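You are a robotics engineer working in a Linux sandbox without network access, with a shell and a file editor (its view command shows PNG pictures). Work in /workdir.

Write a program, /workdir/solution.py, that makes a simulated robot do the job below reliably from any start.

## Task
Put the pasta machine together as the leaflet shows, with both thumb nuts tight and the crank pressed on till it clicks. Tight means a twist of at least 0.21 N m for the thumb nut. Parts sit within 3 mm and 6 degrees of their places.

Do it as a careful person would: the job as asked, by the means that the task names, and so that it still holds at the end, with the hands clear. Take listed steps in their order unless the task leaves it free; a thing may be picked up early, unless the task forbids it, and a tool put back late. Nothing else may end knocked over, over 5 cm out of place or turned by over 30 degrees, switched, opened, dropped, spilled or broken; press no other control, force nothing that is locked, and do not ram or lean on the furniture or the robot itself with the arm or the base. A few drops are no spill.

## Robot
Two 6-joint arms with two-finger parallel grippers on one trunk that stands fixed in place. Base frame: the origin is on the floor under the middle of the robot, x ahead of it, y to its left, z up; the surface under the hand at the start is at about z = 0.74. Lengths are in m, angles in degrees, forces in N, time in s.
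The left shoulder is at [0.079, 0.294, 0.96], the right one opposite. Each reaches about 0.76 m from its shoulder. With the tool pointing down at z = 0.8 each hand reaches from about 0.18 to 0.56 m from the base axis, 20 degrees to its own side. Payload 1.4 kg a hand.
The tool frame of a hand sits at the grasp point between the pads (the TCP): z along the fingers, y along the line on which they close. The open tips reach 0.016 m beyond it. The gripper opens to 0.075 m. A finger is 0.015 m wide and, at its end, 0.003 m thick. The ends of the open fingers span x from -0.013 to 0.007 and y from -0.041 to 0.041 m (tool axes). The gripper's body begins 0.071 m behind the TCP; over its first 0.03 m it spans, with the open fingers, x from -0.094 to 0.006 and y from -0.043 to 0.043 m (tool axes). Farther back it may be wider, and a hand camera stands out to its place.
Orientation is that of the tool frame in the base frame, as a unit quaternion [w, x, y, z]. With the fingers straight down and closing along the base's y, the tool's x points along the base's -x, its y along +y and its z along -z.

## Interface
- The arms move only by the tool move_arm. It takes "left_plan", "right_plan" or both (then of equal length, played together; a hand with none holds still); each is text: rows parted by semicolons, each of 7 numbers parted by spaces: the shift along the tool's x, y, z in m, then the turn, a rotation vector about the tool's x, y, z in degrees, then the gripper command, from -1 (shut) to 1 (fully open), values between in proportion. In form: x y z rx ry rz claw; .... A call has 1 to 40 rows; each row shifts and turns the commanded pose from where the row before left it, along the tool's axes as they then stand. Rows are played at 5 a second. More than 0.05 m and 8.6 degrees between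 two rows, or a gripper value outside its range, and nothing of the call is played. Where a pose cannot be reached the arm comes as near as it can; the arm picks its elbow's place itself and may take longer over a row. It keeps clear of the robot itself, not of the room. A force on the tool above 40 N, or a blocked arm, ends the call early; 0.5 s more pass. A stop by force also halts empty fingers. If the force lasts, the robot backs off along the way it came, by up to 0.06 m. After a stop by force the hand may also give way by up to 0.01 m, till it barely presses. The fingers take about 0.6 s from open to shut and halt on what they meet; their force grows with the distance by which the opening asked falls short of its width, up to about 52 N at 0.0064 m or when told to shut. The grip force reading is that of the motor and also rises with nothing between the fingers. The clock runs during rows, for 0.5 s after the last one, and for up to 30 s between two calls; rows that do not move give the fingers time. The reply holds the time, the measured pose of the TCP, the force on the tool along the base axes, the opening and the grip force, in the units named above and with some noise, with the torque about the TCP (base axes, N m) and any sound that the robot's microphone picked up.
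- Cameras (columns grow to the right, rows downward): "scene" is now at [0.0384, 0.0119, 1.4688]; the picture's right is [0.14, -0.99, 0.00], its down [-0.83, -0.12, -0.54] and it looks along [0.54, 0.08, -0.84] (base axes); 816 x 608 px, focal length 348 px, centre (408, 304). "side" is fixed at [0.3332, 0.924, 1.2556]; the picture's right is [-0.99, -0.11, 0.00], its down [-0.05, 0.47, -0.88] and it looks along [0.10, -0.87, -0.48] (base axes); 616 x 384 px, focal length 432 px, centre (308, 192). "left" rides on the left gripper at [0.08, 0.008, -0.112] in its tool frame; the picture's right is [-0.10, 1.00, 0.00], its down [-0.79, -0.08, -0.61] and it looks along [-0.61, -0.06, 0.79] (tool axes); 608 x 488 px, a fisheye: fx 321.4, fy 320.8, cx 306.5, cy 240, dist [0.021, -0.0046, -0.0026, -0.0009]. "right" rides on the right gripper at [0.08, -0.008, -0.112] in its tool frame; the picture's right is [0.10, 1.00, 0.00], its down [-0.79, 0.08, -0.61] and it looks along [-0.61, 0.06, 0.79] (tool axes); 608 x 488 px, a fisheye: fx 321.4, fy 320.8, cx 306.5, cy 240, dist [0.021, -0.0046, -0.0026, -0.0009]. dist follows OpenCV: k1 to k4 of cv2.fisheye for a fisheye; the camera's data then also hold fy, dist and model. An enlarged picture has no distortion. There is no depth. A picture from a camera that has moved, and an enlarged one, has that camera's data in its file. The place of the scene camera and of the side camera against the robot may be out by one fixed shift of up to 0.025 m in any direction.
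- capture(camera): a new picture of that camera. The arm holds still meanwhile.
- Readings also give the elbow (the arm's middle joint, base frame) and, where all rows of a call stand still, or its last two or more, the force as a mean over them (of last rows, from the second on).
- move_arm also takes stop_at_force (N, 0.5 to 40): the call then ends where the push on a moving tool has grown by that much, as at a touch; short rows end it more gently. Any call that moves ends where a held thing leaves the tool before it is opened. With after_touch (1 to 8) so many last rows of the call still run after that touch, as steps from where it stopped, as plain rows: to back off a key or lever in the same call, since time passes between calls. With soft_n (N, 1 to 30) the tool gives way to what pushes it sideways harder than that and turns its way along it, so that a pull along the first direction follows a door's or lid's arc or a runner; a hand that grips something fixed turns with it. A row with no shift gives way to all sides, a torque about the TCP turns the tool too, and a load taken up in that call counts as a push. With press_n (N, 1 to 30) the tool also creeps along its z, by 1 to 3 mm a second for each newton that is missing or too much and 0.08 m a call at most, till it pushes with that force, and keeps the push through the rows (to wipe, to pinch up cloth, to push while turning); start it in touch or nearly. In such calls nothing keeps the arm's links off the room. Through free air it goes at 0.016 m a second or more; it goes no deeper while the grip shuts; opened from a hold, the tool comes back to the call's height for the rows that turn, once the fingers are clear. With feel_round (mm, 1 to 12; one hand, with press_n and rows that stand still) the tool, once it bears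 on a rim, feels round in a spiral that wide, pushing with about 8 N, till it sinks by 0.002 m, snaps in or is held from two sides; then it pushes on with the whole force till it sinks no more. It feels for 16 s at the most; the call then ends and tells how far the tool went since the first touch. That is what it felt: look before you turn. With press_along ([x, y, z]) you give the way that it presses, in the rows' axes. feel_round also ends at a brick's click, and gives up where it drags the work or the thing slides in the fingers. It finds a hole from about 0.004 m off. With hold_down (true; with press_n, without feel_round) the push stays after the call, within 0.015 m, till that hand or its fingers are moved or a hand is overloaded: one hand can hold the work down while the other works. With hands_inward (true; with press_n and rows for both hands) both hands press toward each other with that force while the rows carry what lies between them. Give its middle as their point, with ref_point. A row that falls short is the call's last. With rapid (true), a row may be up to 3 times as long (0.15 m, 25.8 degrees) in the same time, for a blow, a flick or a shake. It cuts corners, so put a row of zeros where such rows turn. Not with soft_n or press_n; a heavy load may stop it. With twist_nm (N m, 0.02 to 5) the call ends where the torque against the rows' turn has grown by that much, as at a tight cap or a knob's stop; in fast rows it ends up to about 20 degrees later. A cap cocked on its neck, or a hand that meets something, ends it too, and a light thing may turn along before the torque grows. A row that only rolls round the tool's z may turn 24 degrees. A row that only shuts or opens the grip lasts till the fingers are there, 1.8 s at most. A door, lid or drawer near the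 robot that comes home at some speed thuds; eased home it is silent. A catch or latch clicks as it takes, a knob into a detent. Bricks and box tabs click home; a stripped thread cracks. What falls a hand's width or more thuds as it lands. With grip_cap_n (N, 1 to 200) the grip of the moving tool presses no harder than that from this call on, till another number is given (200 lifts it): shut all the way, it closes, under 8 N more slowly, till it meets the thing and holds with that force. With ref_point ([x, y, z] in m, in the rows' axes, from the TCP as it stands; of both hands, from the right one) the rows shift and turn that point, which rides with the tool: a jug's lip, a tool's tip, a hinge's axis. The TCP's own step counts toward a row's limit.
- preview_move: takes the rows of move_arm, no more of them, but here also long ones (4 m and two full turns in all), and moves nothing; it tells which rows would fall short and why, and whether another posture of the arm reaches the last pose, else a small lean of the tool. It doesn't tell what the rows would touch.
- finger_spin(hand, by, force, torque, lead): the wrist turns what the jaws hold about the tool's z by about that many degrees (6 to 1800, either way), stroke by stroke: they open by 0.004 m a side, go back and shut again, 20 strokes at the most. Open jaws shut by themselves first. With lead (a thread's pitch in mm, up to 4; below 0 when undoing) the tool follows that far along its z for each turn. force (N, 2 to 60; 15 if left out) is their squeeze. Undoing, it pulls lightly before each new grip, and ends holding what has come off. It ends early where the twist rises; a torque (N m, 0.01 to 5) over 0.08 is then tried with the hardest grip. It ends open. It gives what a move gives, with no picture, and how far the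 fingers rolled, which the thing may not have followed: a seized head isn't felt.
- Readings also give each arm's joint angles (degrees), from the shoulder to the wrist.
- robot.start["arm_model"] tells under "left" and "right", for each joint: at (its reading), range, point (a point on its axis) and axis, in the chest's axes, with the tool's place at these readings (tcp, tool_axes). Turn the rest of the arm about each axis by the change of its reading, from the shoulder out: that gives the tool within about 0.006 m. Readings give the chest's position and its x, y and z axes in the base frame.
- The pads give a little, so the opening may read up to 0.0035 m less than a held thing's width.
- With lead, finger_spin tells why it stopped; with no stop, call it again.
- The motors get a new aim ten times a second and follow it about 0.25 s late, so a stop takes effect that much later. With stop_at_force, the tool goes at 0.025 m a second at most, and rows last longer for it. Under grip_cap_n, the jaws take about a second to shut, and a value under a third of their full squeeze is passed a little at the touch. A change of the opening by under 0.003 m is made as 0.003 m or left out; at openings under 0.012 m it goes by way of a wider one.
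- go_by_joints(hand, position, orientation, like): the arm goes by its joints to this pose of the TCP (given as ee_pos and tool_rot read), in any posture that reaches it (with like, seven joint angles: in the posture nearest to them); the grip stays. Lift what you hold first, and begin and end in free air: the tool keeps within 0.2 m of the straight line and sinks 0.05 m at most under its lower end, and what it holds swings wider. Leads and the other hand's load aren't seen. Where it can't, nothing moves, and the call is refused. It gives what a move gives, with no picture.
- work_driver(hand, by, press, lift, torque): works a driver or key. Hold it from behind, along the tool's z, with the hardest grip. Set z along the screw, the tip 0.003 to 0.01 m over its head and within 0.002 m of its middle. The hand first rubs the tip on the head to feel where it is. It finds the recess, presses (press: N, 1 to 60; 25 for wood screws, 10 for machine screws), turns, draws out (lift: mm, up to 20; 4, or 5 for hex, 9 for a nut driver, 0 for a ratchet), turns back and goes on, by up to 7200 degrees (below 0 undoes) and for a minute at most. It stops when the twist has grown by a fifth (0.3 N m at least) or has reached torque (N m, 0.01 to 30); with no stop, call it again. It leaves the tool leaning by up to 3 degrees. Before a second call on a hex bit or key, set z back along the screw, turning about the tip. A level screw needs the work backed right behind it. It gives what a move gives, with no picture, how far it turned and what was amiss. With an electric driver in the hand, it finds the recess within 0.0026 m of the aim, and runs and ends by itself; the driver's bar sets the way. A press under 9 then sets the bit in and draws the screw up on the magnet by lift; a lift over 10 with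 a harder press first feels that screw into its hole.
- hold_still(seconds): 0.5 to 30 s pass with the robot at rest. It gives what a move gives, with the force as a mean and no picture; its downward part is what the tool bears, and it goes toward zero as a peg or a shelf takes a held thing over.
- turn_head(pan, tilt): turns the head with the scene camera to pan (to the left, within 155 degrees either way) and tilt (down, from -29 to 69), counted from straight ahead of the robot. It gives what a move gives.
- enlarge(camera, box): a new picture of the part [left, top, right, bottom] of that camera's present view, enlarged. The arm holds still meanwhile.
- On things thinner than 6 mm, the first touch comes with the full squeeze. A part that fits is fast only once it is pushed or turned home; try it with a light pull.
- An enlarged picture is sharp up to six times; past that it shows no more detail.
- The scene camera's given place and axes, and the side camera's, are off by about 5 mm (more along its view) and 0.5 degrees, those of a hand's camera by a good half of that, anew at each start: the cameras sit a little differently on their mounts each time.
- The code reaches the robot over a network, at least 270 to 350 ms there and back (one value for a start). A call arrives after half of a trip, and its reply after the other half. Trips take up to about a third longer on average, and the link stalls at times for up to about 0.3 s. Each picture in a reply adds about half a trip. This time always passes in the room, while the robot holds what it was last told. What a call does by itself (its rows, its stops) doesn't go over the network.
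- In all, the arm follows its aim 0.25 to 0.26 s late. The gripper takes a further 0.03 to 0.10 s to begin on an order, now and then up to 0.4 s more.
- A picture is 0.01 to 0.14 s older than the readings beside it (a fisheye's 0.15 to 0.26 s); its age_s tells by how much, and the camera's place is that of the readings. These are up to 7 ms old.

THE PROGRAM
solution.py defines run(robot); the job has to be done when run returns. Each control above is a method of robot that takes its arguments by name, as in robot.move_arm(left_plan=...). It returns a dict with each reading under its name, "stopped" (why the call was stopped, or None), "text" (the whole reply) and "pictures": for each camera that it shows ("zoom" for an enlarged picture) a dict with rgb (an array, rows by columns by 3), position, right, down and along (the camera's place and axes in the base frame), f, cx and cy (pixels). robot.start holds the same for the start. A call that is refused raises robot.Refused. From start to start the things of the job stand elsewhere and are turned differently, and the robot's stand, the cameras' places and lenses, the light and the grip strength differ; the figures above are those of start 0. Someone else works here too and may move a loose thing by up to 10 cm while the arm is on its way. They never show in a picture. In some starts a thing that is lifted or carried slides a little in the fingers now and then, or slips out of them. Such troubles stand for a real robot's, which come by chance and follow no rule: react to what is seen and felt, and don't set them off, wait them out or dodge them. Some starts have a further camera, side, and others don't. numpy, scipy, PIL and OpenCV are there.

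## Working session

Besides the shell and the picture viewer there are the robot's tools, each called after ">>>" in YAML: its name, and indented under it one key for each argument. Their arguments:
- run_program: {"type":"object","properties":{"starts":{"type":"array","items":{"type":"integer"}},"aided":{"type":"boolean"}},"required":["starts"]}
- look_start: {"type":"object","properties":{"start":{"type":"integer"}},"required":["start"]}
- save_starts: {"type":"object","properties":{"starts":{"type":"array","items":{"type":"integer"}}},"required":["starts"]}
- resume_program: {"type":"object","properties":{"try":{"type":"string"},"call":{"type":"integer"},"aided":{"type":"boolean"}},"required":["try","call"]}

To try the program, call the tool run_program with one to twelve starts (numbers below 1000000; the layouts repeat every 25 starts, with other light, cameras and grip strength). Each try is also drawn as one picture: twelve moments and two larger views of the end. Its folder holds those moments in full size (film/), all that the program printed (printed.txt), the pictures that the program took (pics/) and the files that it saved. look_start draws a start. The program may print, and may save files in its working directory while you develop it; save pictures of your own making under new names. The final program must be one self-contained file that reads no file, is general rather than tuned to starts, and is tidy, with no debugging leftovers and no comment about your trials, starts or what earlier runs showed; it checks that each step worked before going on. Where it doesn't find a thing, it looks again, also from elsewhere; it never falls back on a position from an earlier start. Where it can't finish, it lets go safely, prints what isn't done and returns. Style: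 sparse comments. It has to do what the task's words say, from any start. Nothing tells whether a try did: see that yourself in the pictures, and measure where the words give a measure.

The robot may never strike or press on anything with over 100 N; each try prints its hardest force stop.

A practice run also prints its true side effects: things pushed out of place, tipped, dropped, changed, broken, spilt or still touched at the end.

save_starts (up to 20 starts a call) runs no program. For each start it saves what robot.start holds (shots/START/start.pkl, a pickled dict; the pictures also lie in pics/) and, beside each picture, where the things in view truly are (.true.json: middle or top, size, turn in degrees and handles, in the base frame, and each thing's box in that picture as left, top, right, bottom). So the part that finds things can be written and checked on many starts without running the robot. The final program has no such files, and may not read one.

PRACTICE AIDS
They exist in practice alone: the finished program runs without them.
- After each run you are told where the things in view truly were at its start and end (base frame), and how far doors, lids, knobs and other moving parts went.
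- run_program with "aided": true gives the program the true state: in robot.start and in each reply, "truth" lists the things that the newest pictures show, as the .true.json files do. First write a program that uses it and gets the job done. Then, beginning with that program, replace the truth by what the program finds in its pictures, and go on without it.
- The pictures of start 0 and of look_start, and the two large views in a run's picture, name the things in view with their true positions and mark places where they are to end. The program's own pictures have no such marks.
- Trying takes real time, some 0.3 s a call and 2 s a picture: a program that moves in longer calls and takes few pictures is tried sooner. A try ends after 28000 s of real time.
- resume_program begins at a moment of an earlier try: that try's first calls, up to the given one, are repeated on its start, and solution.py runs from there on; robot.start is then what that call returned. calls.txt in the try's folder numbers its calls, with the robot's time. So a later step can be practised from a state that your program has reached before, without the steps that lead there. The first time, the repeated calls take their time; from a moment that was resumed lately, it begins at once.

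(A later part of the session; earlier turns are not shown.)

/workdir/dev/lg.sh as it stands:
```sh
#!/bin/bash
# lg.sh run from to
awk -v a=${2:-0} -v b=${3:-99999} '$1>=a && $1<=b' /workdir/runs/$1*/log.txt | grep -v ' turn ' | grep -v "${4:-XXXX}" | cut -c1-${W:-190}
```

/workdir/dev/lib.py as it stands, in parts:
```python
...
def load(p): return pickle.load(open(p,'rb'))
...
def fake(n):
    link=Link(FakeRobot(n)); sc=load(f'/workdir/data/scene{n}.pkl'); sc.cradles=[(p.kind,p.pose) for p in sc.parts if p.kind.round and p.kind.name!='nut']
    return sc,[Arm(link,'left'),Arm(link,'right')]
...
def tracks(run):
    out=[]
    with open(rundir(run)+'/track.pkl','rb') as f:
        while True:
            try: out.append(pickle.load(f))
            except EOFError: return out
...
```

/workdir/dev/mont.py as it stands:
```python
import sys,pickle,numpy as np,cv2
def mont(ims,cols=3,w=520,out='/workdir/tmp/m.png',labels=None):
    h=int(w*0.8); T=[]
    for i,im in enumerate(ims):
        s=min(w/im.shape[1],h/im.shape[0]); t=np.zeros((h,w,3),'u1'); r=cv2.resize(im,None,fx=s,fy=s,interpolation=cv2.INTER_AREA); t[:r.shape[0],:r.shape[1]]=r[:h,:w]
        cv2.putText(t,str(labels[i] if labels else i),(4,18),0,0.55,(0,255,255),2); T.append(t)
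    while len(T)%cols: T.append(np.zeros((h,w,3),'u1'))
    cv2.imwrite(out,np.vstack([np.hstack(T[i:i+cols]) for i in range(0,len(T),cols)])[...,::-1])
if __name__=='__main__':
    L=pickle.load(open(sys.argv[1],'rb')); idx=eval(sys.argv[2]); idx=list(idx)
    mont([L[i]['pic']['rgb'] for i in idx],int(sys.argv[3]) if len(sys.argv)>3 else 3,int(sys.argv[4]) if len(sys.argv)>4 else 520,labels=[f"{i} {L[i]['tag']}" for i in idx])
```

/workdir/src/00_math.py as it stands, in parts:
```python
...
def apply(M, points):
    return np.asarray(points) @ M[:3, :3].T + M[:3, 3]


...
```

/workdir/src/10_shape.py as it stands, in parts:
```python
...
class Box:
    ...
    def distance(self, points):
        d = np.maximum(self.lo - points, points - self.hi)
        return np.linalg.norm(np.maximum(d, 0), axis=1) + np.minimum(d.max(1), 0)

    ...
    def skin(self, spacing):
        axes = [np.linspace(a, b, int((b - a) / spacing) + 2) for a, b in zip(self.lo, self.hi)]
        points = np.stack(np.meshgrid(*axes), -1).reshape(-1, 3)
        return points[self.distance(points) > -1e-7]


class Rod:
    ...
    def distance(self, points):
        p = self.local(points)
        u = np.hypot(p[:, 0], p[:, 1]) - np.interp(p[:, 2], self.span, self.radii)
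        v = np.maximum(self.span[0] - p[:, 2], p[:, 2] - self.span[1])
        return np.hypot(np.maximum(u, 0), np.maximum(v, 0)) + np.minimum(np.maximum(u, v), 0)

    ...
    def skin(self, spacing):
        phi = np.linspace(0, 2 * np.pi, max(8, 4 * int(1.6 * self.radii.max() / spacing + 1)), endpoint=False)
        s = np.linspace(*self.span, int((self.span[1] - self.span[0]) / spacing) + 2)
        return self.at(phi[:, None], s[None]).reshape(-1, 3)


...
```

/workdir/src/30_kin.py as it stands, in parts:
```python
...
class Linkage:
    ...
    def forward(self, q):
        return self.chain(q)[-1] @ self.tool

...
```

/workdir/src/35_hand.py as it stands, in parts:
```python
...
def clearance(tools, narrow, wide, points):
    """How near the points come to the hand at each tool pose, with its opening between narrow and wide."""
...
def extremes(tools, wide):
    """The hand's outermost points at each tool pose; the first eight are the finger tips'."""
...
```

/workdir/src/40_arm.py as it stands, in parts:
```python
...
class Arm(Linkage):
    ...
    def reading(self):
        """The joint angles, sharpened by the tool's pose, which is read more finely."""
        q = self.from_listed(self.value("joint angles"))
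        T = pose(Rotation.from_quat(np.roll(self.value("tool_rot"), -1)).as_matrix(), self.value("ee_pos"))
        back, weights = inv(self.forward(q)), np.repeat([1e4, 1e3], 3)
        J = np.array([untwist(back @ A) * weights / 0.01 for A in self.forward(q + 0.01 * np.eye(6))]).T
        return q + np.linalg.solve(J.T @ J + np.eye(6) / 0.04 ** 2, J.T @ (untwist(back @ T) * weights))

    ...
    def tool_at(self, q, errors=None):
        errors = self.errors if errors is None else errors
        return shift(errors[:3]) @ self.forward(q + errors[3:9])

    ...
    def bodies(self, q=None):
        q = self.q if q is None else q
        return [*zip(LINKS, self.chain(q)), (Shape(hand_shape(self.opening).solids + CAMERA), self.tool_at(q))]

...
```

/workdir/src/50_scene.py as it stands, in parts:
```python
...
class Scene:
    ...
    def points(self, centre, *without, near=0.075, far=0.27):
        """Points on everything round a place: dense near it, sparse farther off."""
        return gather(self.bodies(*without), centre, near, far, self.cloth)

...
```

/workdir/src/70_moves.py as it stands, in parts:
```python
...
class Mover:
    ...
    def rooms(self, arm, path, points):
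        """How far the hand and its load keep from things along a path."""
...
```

```bash
cd /workdir/dev; cat > /tmp/a.py <<'E'
from lib import *
for run,a,b in (('038_start31',226,236),('038_start32',437,446),('038_start27',500,524)):
    print(run)
    for t in tracks(run):
        if a<=t['n']<=b: print(t['n'],t['name'][0],'read',t['read'].round(1),'cmd',t['cmd'].round(1),t['pose'][:3,3].round(3),t['w'][:3],round(t['gap']*1e3,1))
A=fake(1)[1][0]
for q,g in (([-71,43.6,-7.8,17,28.7,-33.9],.075),([-73.6,43.4,-8,16.5,29.2,-36.3],.075),([-71.5,29.1,12.2,41.7,13,17.7],.075)):
    q=np.array(q); P=STAND[0].skin(4*MM)
    print([round(1e3*s.distance(apply(inv(M),P)).min()) for s,M in A.bodies(q)], clearance(A.forward(q)[None],g,g,P))
E
PYTHONPATH=$PYTHONPATH:. python3 /tmp/a.py; grep -h "^\(43[89]\|44[0-9]\) " ../runs/038_start32/raw.txt | cut -c1-200; ./lg.sh 038_start27 496 524; rm -f ../tmp/m.png; python3 - <<'E'
import glob,cv2
from mont import mont
fs=sum((glob.glob(f'../runs/038_start{p}*.jpg') for p in ('31/see/0230_aim','31/see/0234','31/see/0601','28/see/0427','32/see/0373','32/see/0386','32/see/0388','33/see/0568','33/see/0581','31/see/0658','31/see/0816','26/see/0366')),[])
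mont([cv2.imread(f)[...,::-1] for f in fs],4,450,labels=[f.split('start')[-1].replace('/see/',':')[:-4] for f in fs])
E
```

```text
038_start31
226 l read [-43.5  62.8 -47.3  70.7  13.3   8.8] cmd [-43.7  62.5 -45.3  70.9  11.1   7.6] [0.446 0.008 0.836] [-7.8  7.2 -0.6] 29.2
228 l read [-43.3  58.7 -38.2  67.   13.7   8.3] cmd [-43.4  58.3 -35.9  67.6  11.6   7.7] [0.435 0.022 0.832] [-4.8  3.7  0.4] 29.2
229 l read [-43.   53.6 -29.   61.1  13.6   8.5] cmd [-43.   53.4 -26.6  63.1  11.2   8.1] [0.43  0.029 0.832] [ 3.4 -4.3 -0.4] 29.2
231 l read [-43.2  53.3 -28.4  60.5  13.3   8.6] cmd [-43.2  53.4 -26.5  61.4  11.4   7.8] [0.43  0.029 0.832] [ 4.6 -5.1  0.3] 29.2
232 l read [-43.   53.1 -27.7  60.2  13.3   8.6] cmd [-43.2  53.4 -26.5  61.4  11.4   7.8] [0.429 0.03  0.831] [-0.8  1.2  0.4] 36.2
233 l read [-44.9  50.4 -31.8  67.5  13.2   6.9] cmd [-45.2  50.5 -31.2  69.2  11.1   6.1] [0.416 0.022 0.87 ] [-0.6  0.9 -1.4] 36.2
235 l read [ 21.2  32.2   5.9  50.1  -4.3 -71.3] cmd [ 21.9  32.4   7.8  50.7  -2.8 -71.2] [0.436 0.388 0.84 ] [-4.9 -1.6  1.2] 75.1
236 l read [ 21.8  32.1   6.5  49.5  -1.3 -70.3] cmd [ 22.6  31.9   8.8  50.1   0.6 -69.8] [0.43  0.399 0.835] [0.6 0.5 0.6] 75.1
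038_start32
438 l read [-67.9  47.7  -6.6   5.4  28.4 -29.3] cmd [-69.8  49.1  -5.5   8.8  28.6 -32.1] [ 0.336 -0.189  0.823] [-2.4  2.2  5.1] 74.6
439 l read [-69.4  50.1  -5.2   8.4  27.9 -31.2] cmd [-72.7  50.4  -5.   12.2  27.7 -35.1] [ 0.311 -0.175  0.785] [ 0.  -0.3  1.1] 74.6
440 l read [-69.4  49.1  -4.7  10.7  27.9 -31.2] cmd [94.5  1.1 13.4 78.9 -0.2 -1.5] [ 0.308 -0.167  0.788] [-0.6 -2.2 -0.2] 74.9
441 l read [-69.4  49.1  -4.7  10.8  27.9 -31.2] cmd [94.5  1.1 13.4 78.9 -0.2 -1.5] [ 0.308 -0.167  0.788] [-0.2 -0.8 -0.9] 74.9
442 l read [-69.4  49.1  -4.7  10.8  27.9 -31.2] cmd [94.5  1.1 13.4 78.9 -0.2 -1.5] [ 0.308 -0.167  0.788] [ 0.2 -1.4  0. ] 74.9
443 l read [-69.4  49.1  -4.7  10.8  27.9 -31.2] cmd [94.5  1.1 13.4 78.9 -0.2 -1.5] [ 0.308 -0.167  0.788] [ 0.3 -1.2 -0.8] 74.9
444 l read [-69.4  49.1  -4.7  10.8  27.9 -31.2] cmd [94.5  1.1 13.4 78.9 -0.2 -1.5] [ 0.308 -0.167  0.788] [ 0.6 -1.1 -0.7] 74.9
445 l read [-69.4  49.   -4.7  10.8  27.9 -31.2] cmd [94.5  1.1 13.4 78.9 -0.2 -1.5] [ 0.308 -0.167  0.788] [-0.5 -1.  -0.7] 74.9
446 l read [-69.4  49.   -4.7  10.8  27.9 -31.2] cmd [94.5  1.1 13.4 78.9 -0.2 -1.5] [ 0.308 -0.167  0.788] [ 0.4 -1.5 -0.6] 74.9
038_start27
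500 l read [-25.8  29.3   6.   51.7  -0.6 -26.1] cmd [-26.2  27.3   7.5  65.   -5.8 -32.9] [0.386 0.135 0.855] [16.2 -3.5 -8.2] 12.2
501 l read [-25.7  29.3   6.1  51.9  -0.4 -26.2] cmd [-25.9  27.5   8.1  69.9  -5.4 -34.7] [0.385 0.136 0.854] [17.7 -5.3 -9.1] 12.2
502 l read [-25.7  29.    6.7  52.   -0.3 -27.2] cmd [-25.8  27.6   8.6  73.5  -6.6 -36.8] [0.382 0.137 0.854] [ 18.8  -8.  -11.9] 13.0
503 l read [-25.9  28.9   6.7  52.   -0.3 -27.2] cmd [-25.8  27.5   8.6  74.   -7.2 -36.7] [0.381 0.136 0.854] [ 15.2  -2.7 -10.7] 13.0
504 l read [-25.8  28.9   6.7  52.   -0.3 -27.2] cmd [-25.7  27.4   8.5  74.5  -6.3 -36.5] [0.381 0.137 0.855] [ 15.6  -3.6 -11.6] 13.0
505 l read [-25.8  28.9   6.7  52.   -0.3 -27.2] cmd [-25.7  27.3   8.5  74.6  -6.5 -36.5] [0.381 0.137 0.855] [ 15.   -2.6 -12.1] 13.0
506 l read [-25.9  28.9   6.7  52.9  -0.3 -27.3] cmd [-25.7  27.3   8.5  74.6  -6.5 -36.5] [0.378 0.138 0.855] [ 11.8  -1.5 -15.6] 13.0
507 l read [-26.1  29.1   7.   53.5  -0.6 -27.9] cmd [-26.1  29.1   6.8  52.8  -0.3 -27. ] [0.373 0.138 0.854] [-4.4  2.2 -0.8] 11.9
508 l read [-26.1  29.1   7.   53.5  -0.6 -27.9] cmd [-26.1  29.1   6.8  52.8  -0.3 -27. ] [0.373 0.138 0.854] [-0.6 -0.4 -0.4] 33.8
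509 l read [-26.6  25.6  -3.8  67.9  -0.6 -27.9] cmd [-26.3  25.3  -3.8  67.9  -0.6 -27.6] [0.373 0.134 0.922] [-0.5  0.6 -1.6] 33.8
510 l read [94.4  0.2 12.2 75.6  0.3  0.7] cmd [94.  -0.3 12.4 75.9  0.4  0.3] [0.048 0.537 0.987] [0.2 3.2 2.3] 33.8
513 l read [ 12.8  23.7  25.7  41.3  38.1 -94.6] cmd [ 10.2  25.7  25.7  40.1  39.7 -97.7] [0.376 0.445 0.823] [-1.  -0.6  0.9] 74.9
514 l read [92.5  0.5 11.8 75.9  0.8 -1.1] cmd [92.8 -0.5 11.9 76.3 -0.2 -0.4] [0.056 0.538 0.988] [-0.4 -0.6 -3.2] 74.9
522 l read [ 13.2  14.   42.2  15.6  34.1 -56.4] cmd [ 12.5  14.2  42.4  15.5  34.8 -57.3] [0.363 0.441 0.818] [1.9 1.4 0.5] 74.9
524 l read [92.3  1.1 11.6 75.7  1.3 -1.4] cmd [92.9 -0.2 11.8 76.3  0.3 -0.5] [0.055 0.54  0.986] [ 0.9  1.4 -2.5] 74.9
[1, 69, 160, 97, -14] [-0.017]
[1, 69, 162, 99, -13] [-0.016]
[1, 71, 176, 107, -3] [-0.0006]
438 move_arm {'left_plan': 36} | time=787.9 left joints allow a turn about the tool's z of=[150.0, -90.0]
439 move_arm {'left_plan': 1} | time=788.9 left hand out of reach, approached as far as the arm can=row 1 (row 1: the arm would meet the robot's body; short by 0.017 m and 2.0 degrees) left joints all
440 move_arm {'left_plan': 35} | time=790.5 left hand out of reach, approached as far as the arm can=row 1 (row 1: the arm would meet the robot's body; short by 0.031 m and 0.0 degrees) left joints al
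441 move_arm {'left_plan': 35} | time=792.2 left hand out of reach, approached as far as the arm can=row 1 (row 1: the arm would meet the robot's body; short by 0.04 m and 0.0 degrees) left joints all
442 move_arm {'left_plan': 34} | time=793.7 left hand out of reach, approached as far as the arm can=row 1 (row 1: the arm would meet the robot's body; short by 0.04 m and 0.0 degrees) left joints all
443 move_arm {'left_plan': 34} | time=795.3 left hand out of reach, approached as far as the arm can=row 1 (row 1: the arm would meet the robot's body; short by 0.041 m and 0.0 degrees) left joints al
444 move_arm {'left_plan': 34} | time=797.0 left hand out of reach, approached as far as the arm can=row 1 (row 1: the arm would meet the robot's body; short by 0.041 m and 0.0 degrees) left joints al
445 move_arm {'left_plan': 34} | time=798.6 left hand out of reach, approached as far as the arm can=row 1 (row 1: the arm would meet the robot's body; short by 0.039 m and 0.0 degrees) left joints al
446 move_arm {'left_plan': 34} | time=800.2 left hand out of reach, approached as far as the arm can=row 1 (row 1: the arm would meet the robot's body; short by 0.043 m and 0.0 degrees) left joints al
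447 move_arm {'left_plan': 34} | time=801.8 left hand out of reach, approached as far as the arm can=row 1 (row 1: the arm would meet the robot's body; short by 0.042 m and 0.0 degrees) left joints al
496 SEE frame 0.67 (0.001396 0.52)
500 pulled 0 2 18.05 0.79 1.15 19.34 11.00 5.00 12.20 [16.20 -3.50 -8.20] None
501 pulled 1 2 16.87 0.64 0.88 18.12 11.56 6.93 12.20 [17.70 -5.30 -9.10] None
502 pulled 1 2 12.38 0.40 0.83 11.59 12.19 8.75 13.00 [18.80 -8.00 -11.90] None
503 pulled 1 2 12.03 0.20 0.81 11.60 12.84 9.00 13.00 [15.20 -2.70 -10.70] None
504 pulled 1 2 12.08 0.19 1.21 11.70 13.50 9.00 13.00 [15.60 -3.60 -11.60] None
505 pulled 1 2 12.03 0.20 1.04 11.63 14.00 9.00 13.00 [15.00 -2.60 -12.10] None
506 pulled 1 2 8.40 0.32 1.56 7.73 14.00 9.00 13.00 [11.80 -1.50 -15.60] None
512 SEE located [395.59 219.01] -91.07
512 MARK pulled t=980 real=1312 cpu=178
512 stand [37.96] 37.96 0 [0.40 0.22] -91.07
512 plan upper front gear [0.37 0.48 0.76] 7.60 (0 20) False
513 SETBACK the left arm was stopped: stopped in row 10 (left hand): the force on the tool passed its limit at 52 N (the readings are from after the stop); the commanded pose is now the meas
521 SURVEY [395.72 219.04] -91.07 guar0.47 feed0.86 keep0.80 keep0.62 bloc0.82 bloc0.80 bloc0.77 bloc0.71 gear0.30 cran0.37 nut0.54 nut0.44
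521 plan upper front gear [0.37 0.48 0.76] 10.29 (0 20) False
523 SEE spot gear 0.12 0.43 [-1.98 1.03 3.05] 4.06
523 SETBACK the gear is not where it was seen
```

View /workdir/tmp/m.png

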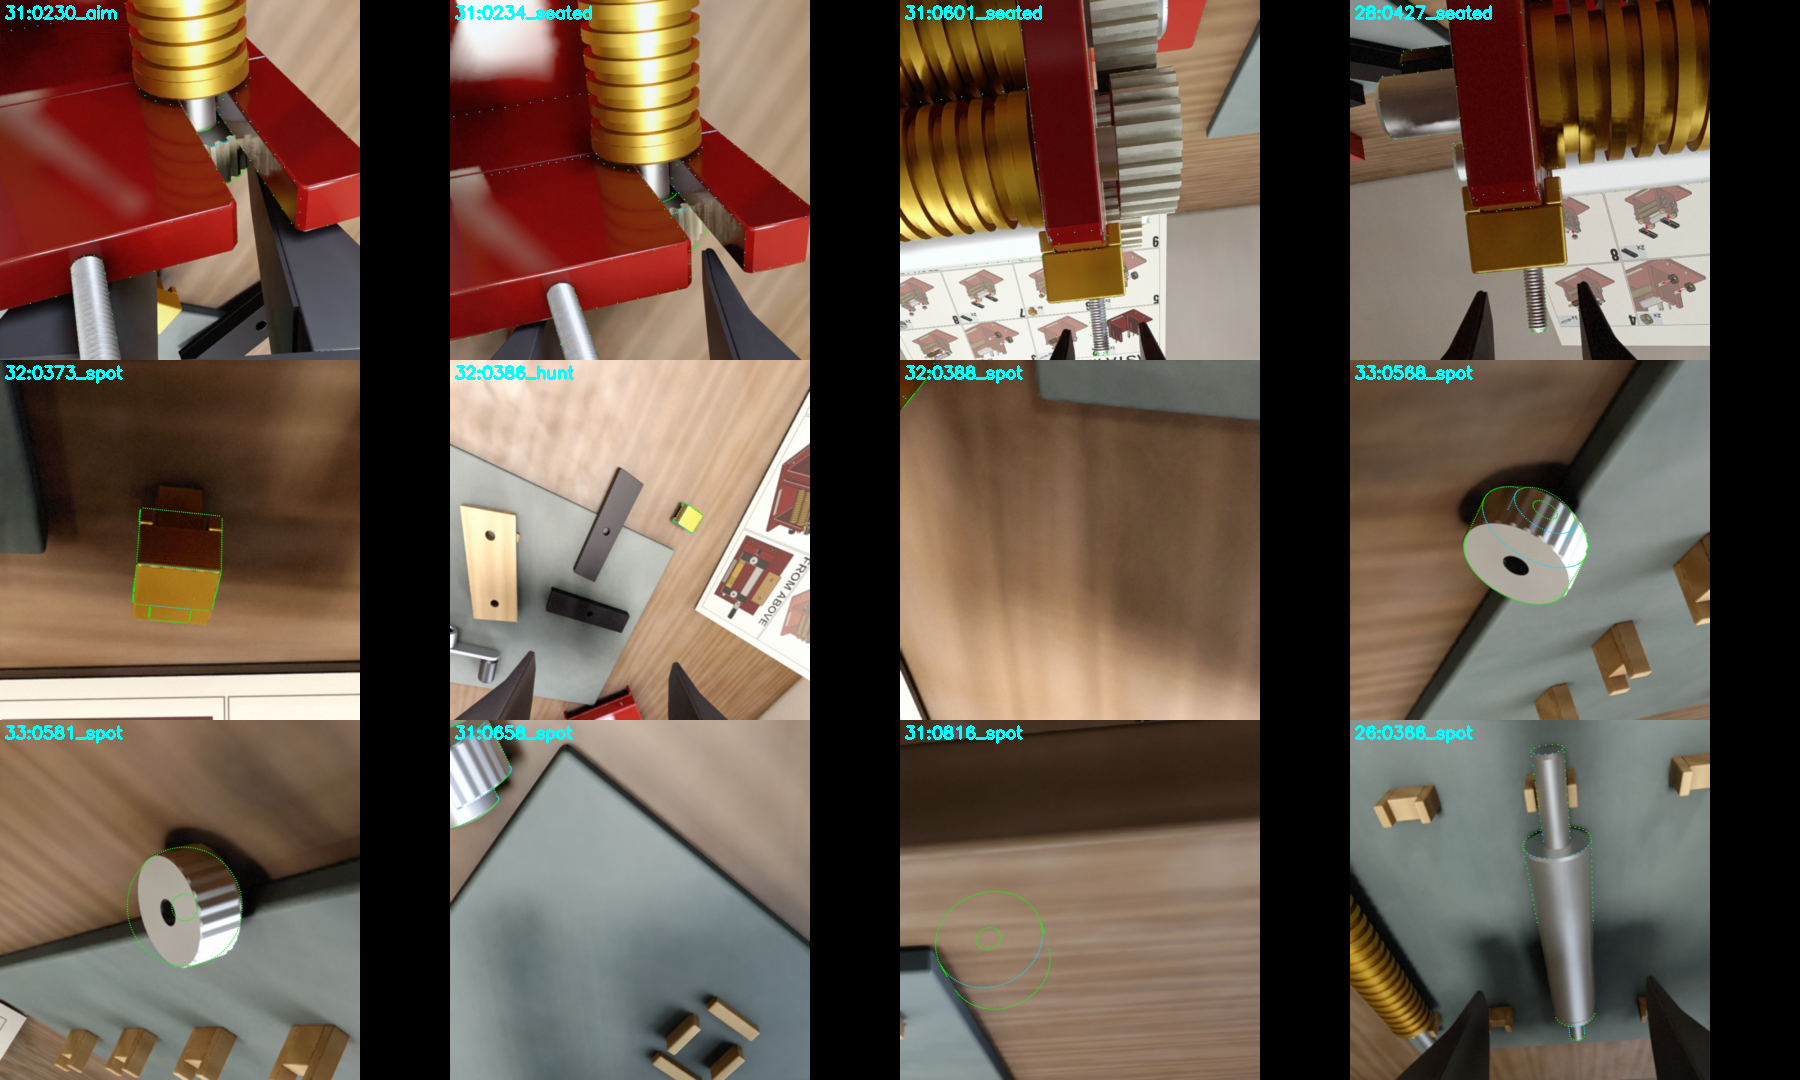

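```bash
cd /workdir/dev; cat > /tmp/a.py <<'E'
from lib import *
def path_of(arm,knots):
    ks=[arm.q,*knots]; return np.vstack([np.linspace(a,b,25)[1:] for a,b in zip(ks,ks[1:])])
for run,n,m in (('038_start31',234,235),('038_start27',512,513)):
    job=load(f'/workdir/runs/{run}/ck/{n}.pkl')[0]; arm=job.arms[0]; sc=job.scene
    t=[t for t in tracks(run) if t['n']==m][0]; goal=t['cmd']-t['sag']; arm.link.reading['left_finger_gap']=.075 if m==513 else .036
    k=job.way(arm,goal); print(run,arm.q.round(1),arm.sag,*[q.round(1) for q in k],sep='\n')
    P=path_of(arm,k); pts=sc.points(arm.base,near=0,far=1.2)
    for g in (.036,.075):
        arm.link.reading['left_finger_gap']=g; print(g,(job.rooms(arm,P,pts)*1e3).round())
    for q in (t['read'],):
        for sh,M in sc.bodies():
            if sh is not STAND[0]:
                d=[round(1e3*s.distance(apply(inv(N),apply(M,sh.skin()))).min()) for s,N in arm.bodies(q)]
                if min(d)<30: print([n for n,s in SHAPES.items() if s is sh],d)
        print('low',extremes(arm.tool_at(q)[None],.075)[0,:,2].min(), arm.tool_at(q).round(2))
E
PYTHONPATH=$PYTHONPATH:. python3 /tmp/a.py; grep -h "^235 " ../runs/038_start31/raw.txt | cut -c1-200; grep -h "^513 " ../runs/038_start27/raw.txt | cut -c1-300; ls ../runs/038_start27/ ../runs/038_start27/film; ls ../runs/038_start27/pics | wc -l
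```

```text
038_start31
[-44.8  50.4 -31.8  67.5  13.2   6.9]
[-0.1405  0.1707  0.7687  1.4921 -1.8717 -0.6309]
[-44.8  46.4 -31.8  71.5  13.2   6.9]
[ 22.1  17.2   7.1  64.2  -0.9 -70.5]
[ 22.1  32.2   7.1  49.2  -0.9 -70.5]
0.036 [ 1.  1.  0. -0. -0. -0. -1. -1. -1. -2. -2. -2. -2. -2. -2. -2. -2. -1. -2. -2. -2. -2. -2. -1.  2. 10. 14. 20. 30. 30. 30. 30. 31. 32. 32. 32. 31. 32. 30. 30. 30. 30.
 30. 30. 30. 30. 30. 30. 30. 30. 30. 30. 30. 30. 30. 30. 30. 30. 30. 30. 30. 30. 30. 30. 30. 30. 30. 30. 30. 30. 30. 30.]
0.075 [ 1. -0. -0. -0. -1. -0. -2. -2. -1. -1. -1. -2. -2. -2. -2. -1. -1. -1. -1.  1.  1.  1.  1.  2. -2. -2.  8. 14. 19. 30. 30. 30. 30. 30. 30. 30. 30. 30. 30. 30. 30. 31.
 32. 31. 30. 30. 30. 30. 30. 30. 30. 30. 30. 30. 30. 30. 30. 30. 30. 30. 30. 30. 30. 30. 30. 30. 30. 30. 30. 30. 30. 30.]
low 0.8223680129092796 [[-0.01 -1.    0.02  0.44]
 [-1.    0.01 -0.05  0.39]
 [ 0.05 -0.03 -1.    0.84]
 [ 0.    0.    0.    1.  ]]
038_start27
[94.2  0.2 12.2 75.6  0.3  0.7]
[-0.6024 -0.2738  0.0636  0.1314  0.0046 -0.6407]
[ 10.8  26.   25.6  39.9  39.7 -97. ]
0.036 [ 42.  42.  42.  42.  41.  41.  37.  31.  33.  37.  39.  30.  30.  30.  30.  30.  30.  30.  30.  30.  29.   8.  -9. -21.]
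0.075 [ 42.  42.  42.  42.  41.  41.  40.  32.  30.  31.  30.  30.  30.  30.  30.  30.  30.  30.  30.  30.  29.   8.  -9. -21.]
['frame'] [217, 223, 130, 73, -2]
['drive roller'] [301, 317, 197, 132, 9]
['smooth roller'] [299, 305, 168, 104, -10]
['gear'] [300, 316, 189, 124, 6]
['gear'] [297, 304, 160, 97, -10]
low 0.8059598554181934 [[ 0.2  -0.97 -0.15  0.38]
 [-0.76 -0.25  0.61  0.44]
 [-0.62 -0.   -0.78  0.82]
 [ 0.    0.    0.    1.  ]]
235 move_arm {'left_plan': 22} | time=418.2 left joints allow a turn about the tool's z of=[200.0, -40.0]
513 move_arm {'left_plan': 10} | stopped=stopped in row 10 (left hand): the force on the tool passed its limit at 52 N (the readings are from after the stop); the commanded pose is now the measured one time=985.6 left joints allow a turn about the tool's z of=[220.0, -20.0] stops so far=1, the harde
../runs/038_start27/:
calls.txt
ck
film
film.png
log.txt
pics
printed.txt
raw
raw.txt
see
solution.py
track.pkl

../runs/038_start27/film:
00_0s.png
01_72s.png
02_139s.png
03_202s.png
04_307s.png
05_470s.png
06_673s.png
07_822s.png
08_951s.png
09_1032s.png
10_1242s.png
11_1356s.png
480
```

```bash
cd /workdir; wc -l src/*.py; ls dev runs | head -120
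```

```text
    99 src/00_math.py
   195 src/10_shape.py
   109 src/15_parts.py
   280 src/20_vision.py
   136 src/25_search.py
    71 src/30_kin.py
    67 src/35_hand.py
   204 src/40_arm.py
   214 src/50_scene.py
    79 src/60_grips.py
   217 src/65_plan.py
   125 src/67_stand.py
   188 src/70_moves.py
   184 src/75_hands.py
   267 src/80_fit.py
   139 src/90_job.py
  2574 total
dev:
__pycache__
armerr.py
backlash.py
base0.py
bench.py
build.py
cams.py
colours.py
ed.py
exp0.py
fakesim.py
fit3.py
fit4.py
fit_crank.py
fit_finger.py
fit_frame.py
fit_frame2.py
fit_guard.py
fit_last.py
fitparts.py
harness.py
lg.sh
lib.py
m1.py
m2.py
m3.py
maps.py
models.py
mont.py
old_vision.py
peek.py
plot.py
rect.py
see.py
shapefit.py
stats.py
t_bench.py
t_crop.py
t_grips.py
t_parts.py
t_plan.py
t_refine.py
t_scene.py
t_stand.py
track.pkl

runs:
003_start0
004_start0
005_start0
006_start0
007_start0
007_start1
007_start10
007_start11
007_start2
007_start3
007_start4
007_start5
007_start6
007_start7
007_start8
007_start9
008_start23
008_start31
008_start6
009_start3
010_start0
011_start23
011_start6
012_start6
013_start12
013_start13
013_start14
013_start15
013_start16
013_start17
013_start18
013_start19
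013_start20
013_start21
013_start22
013_start24
014_start0
014_start23
014_start4
015_start0
015_start23
015_start4
016_start0
016_start4
017_start0
018_start0
019_start0
020_start0
021_start0
022_start0
023_start0
024_start0
025_start0
026_start0
027_start0
028_start0
029_start0
030_start0
031_start0
032_start0
033_start0
034_start0
035_start0
036_start0
037_start0
038_start26
038_start27
038_start28
038_start29
038_start30
038_start31
038_start32
```

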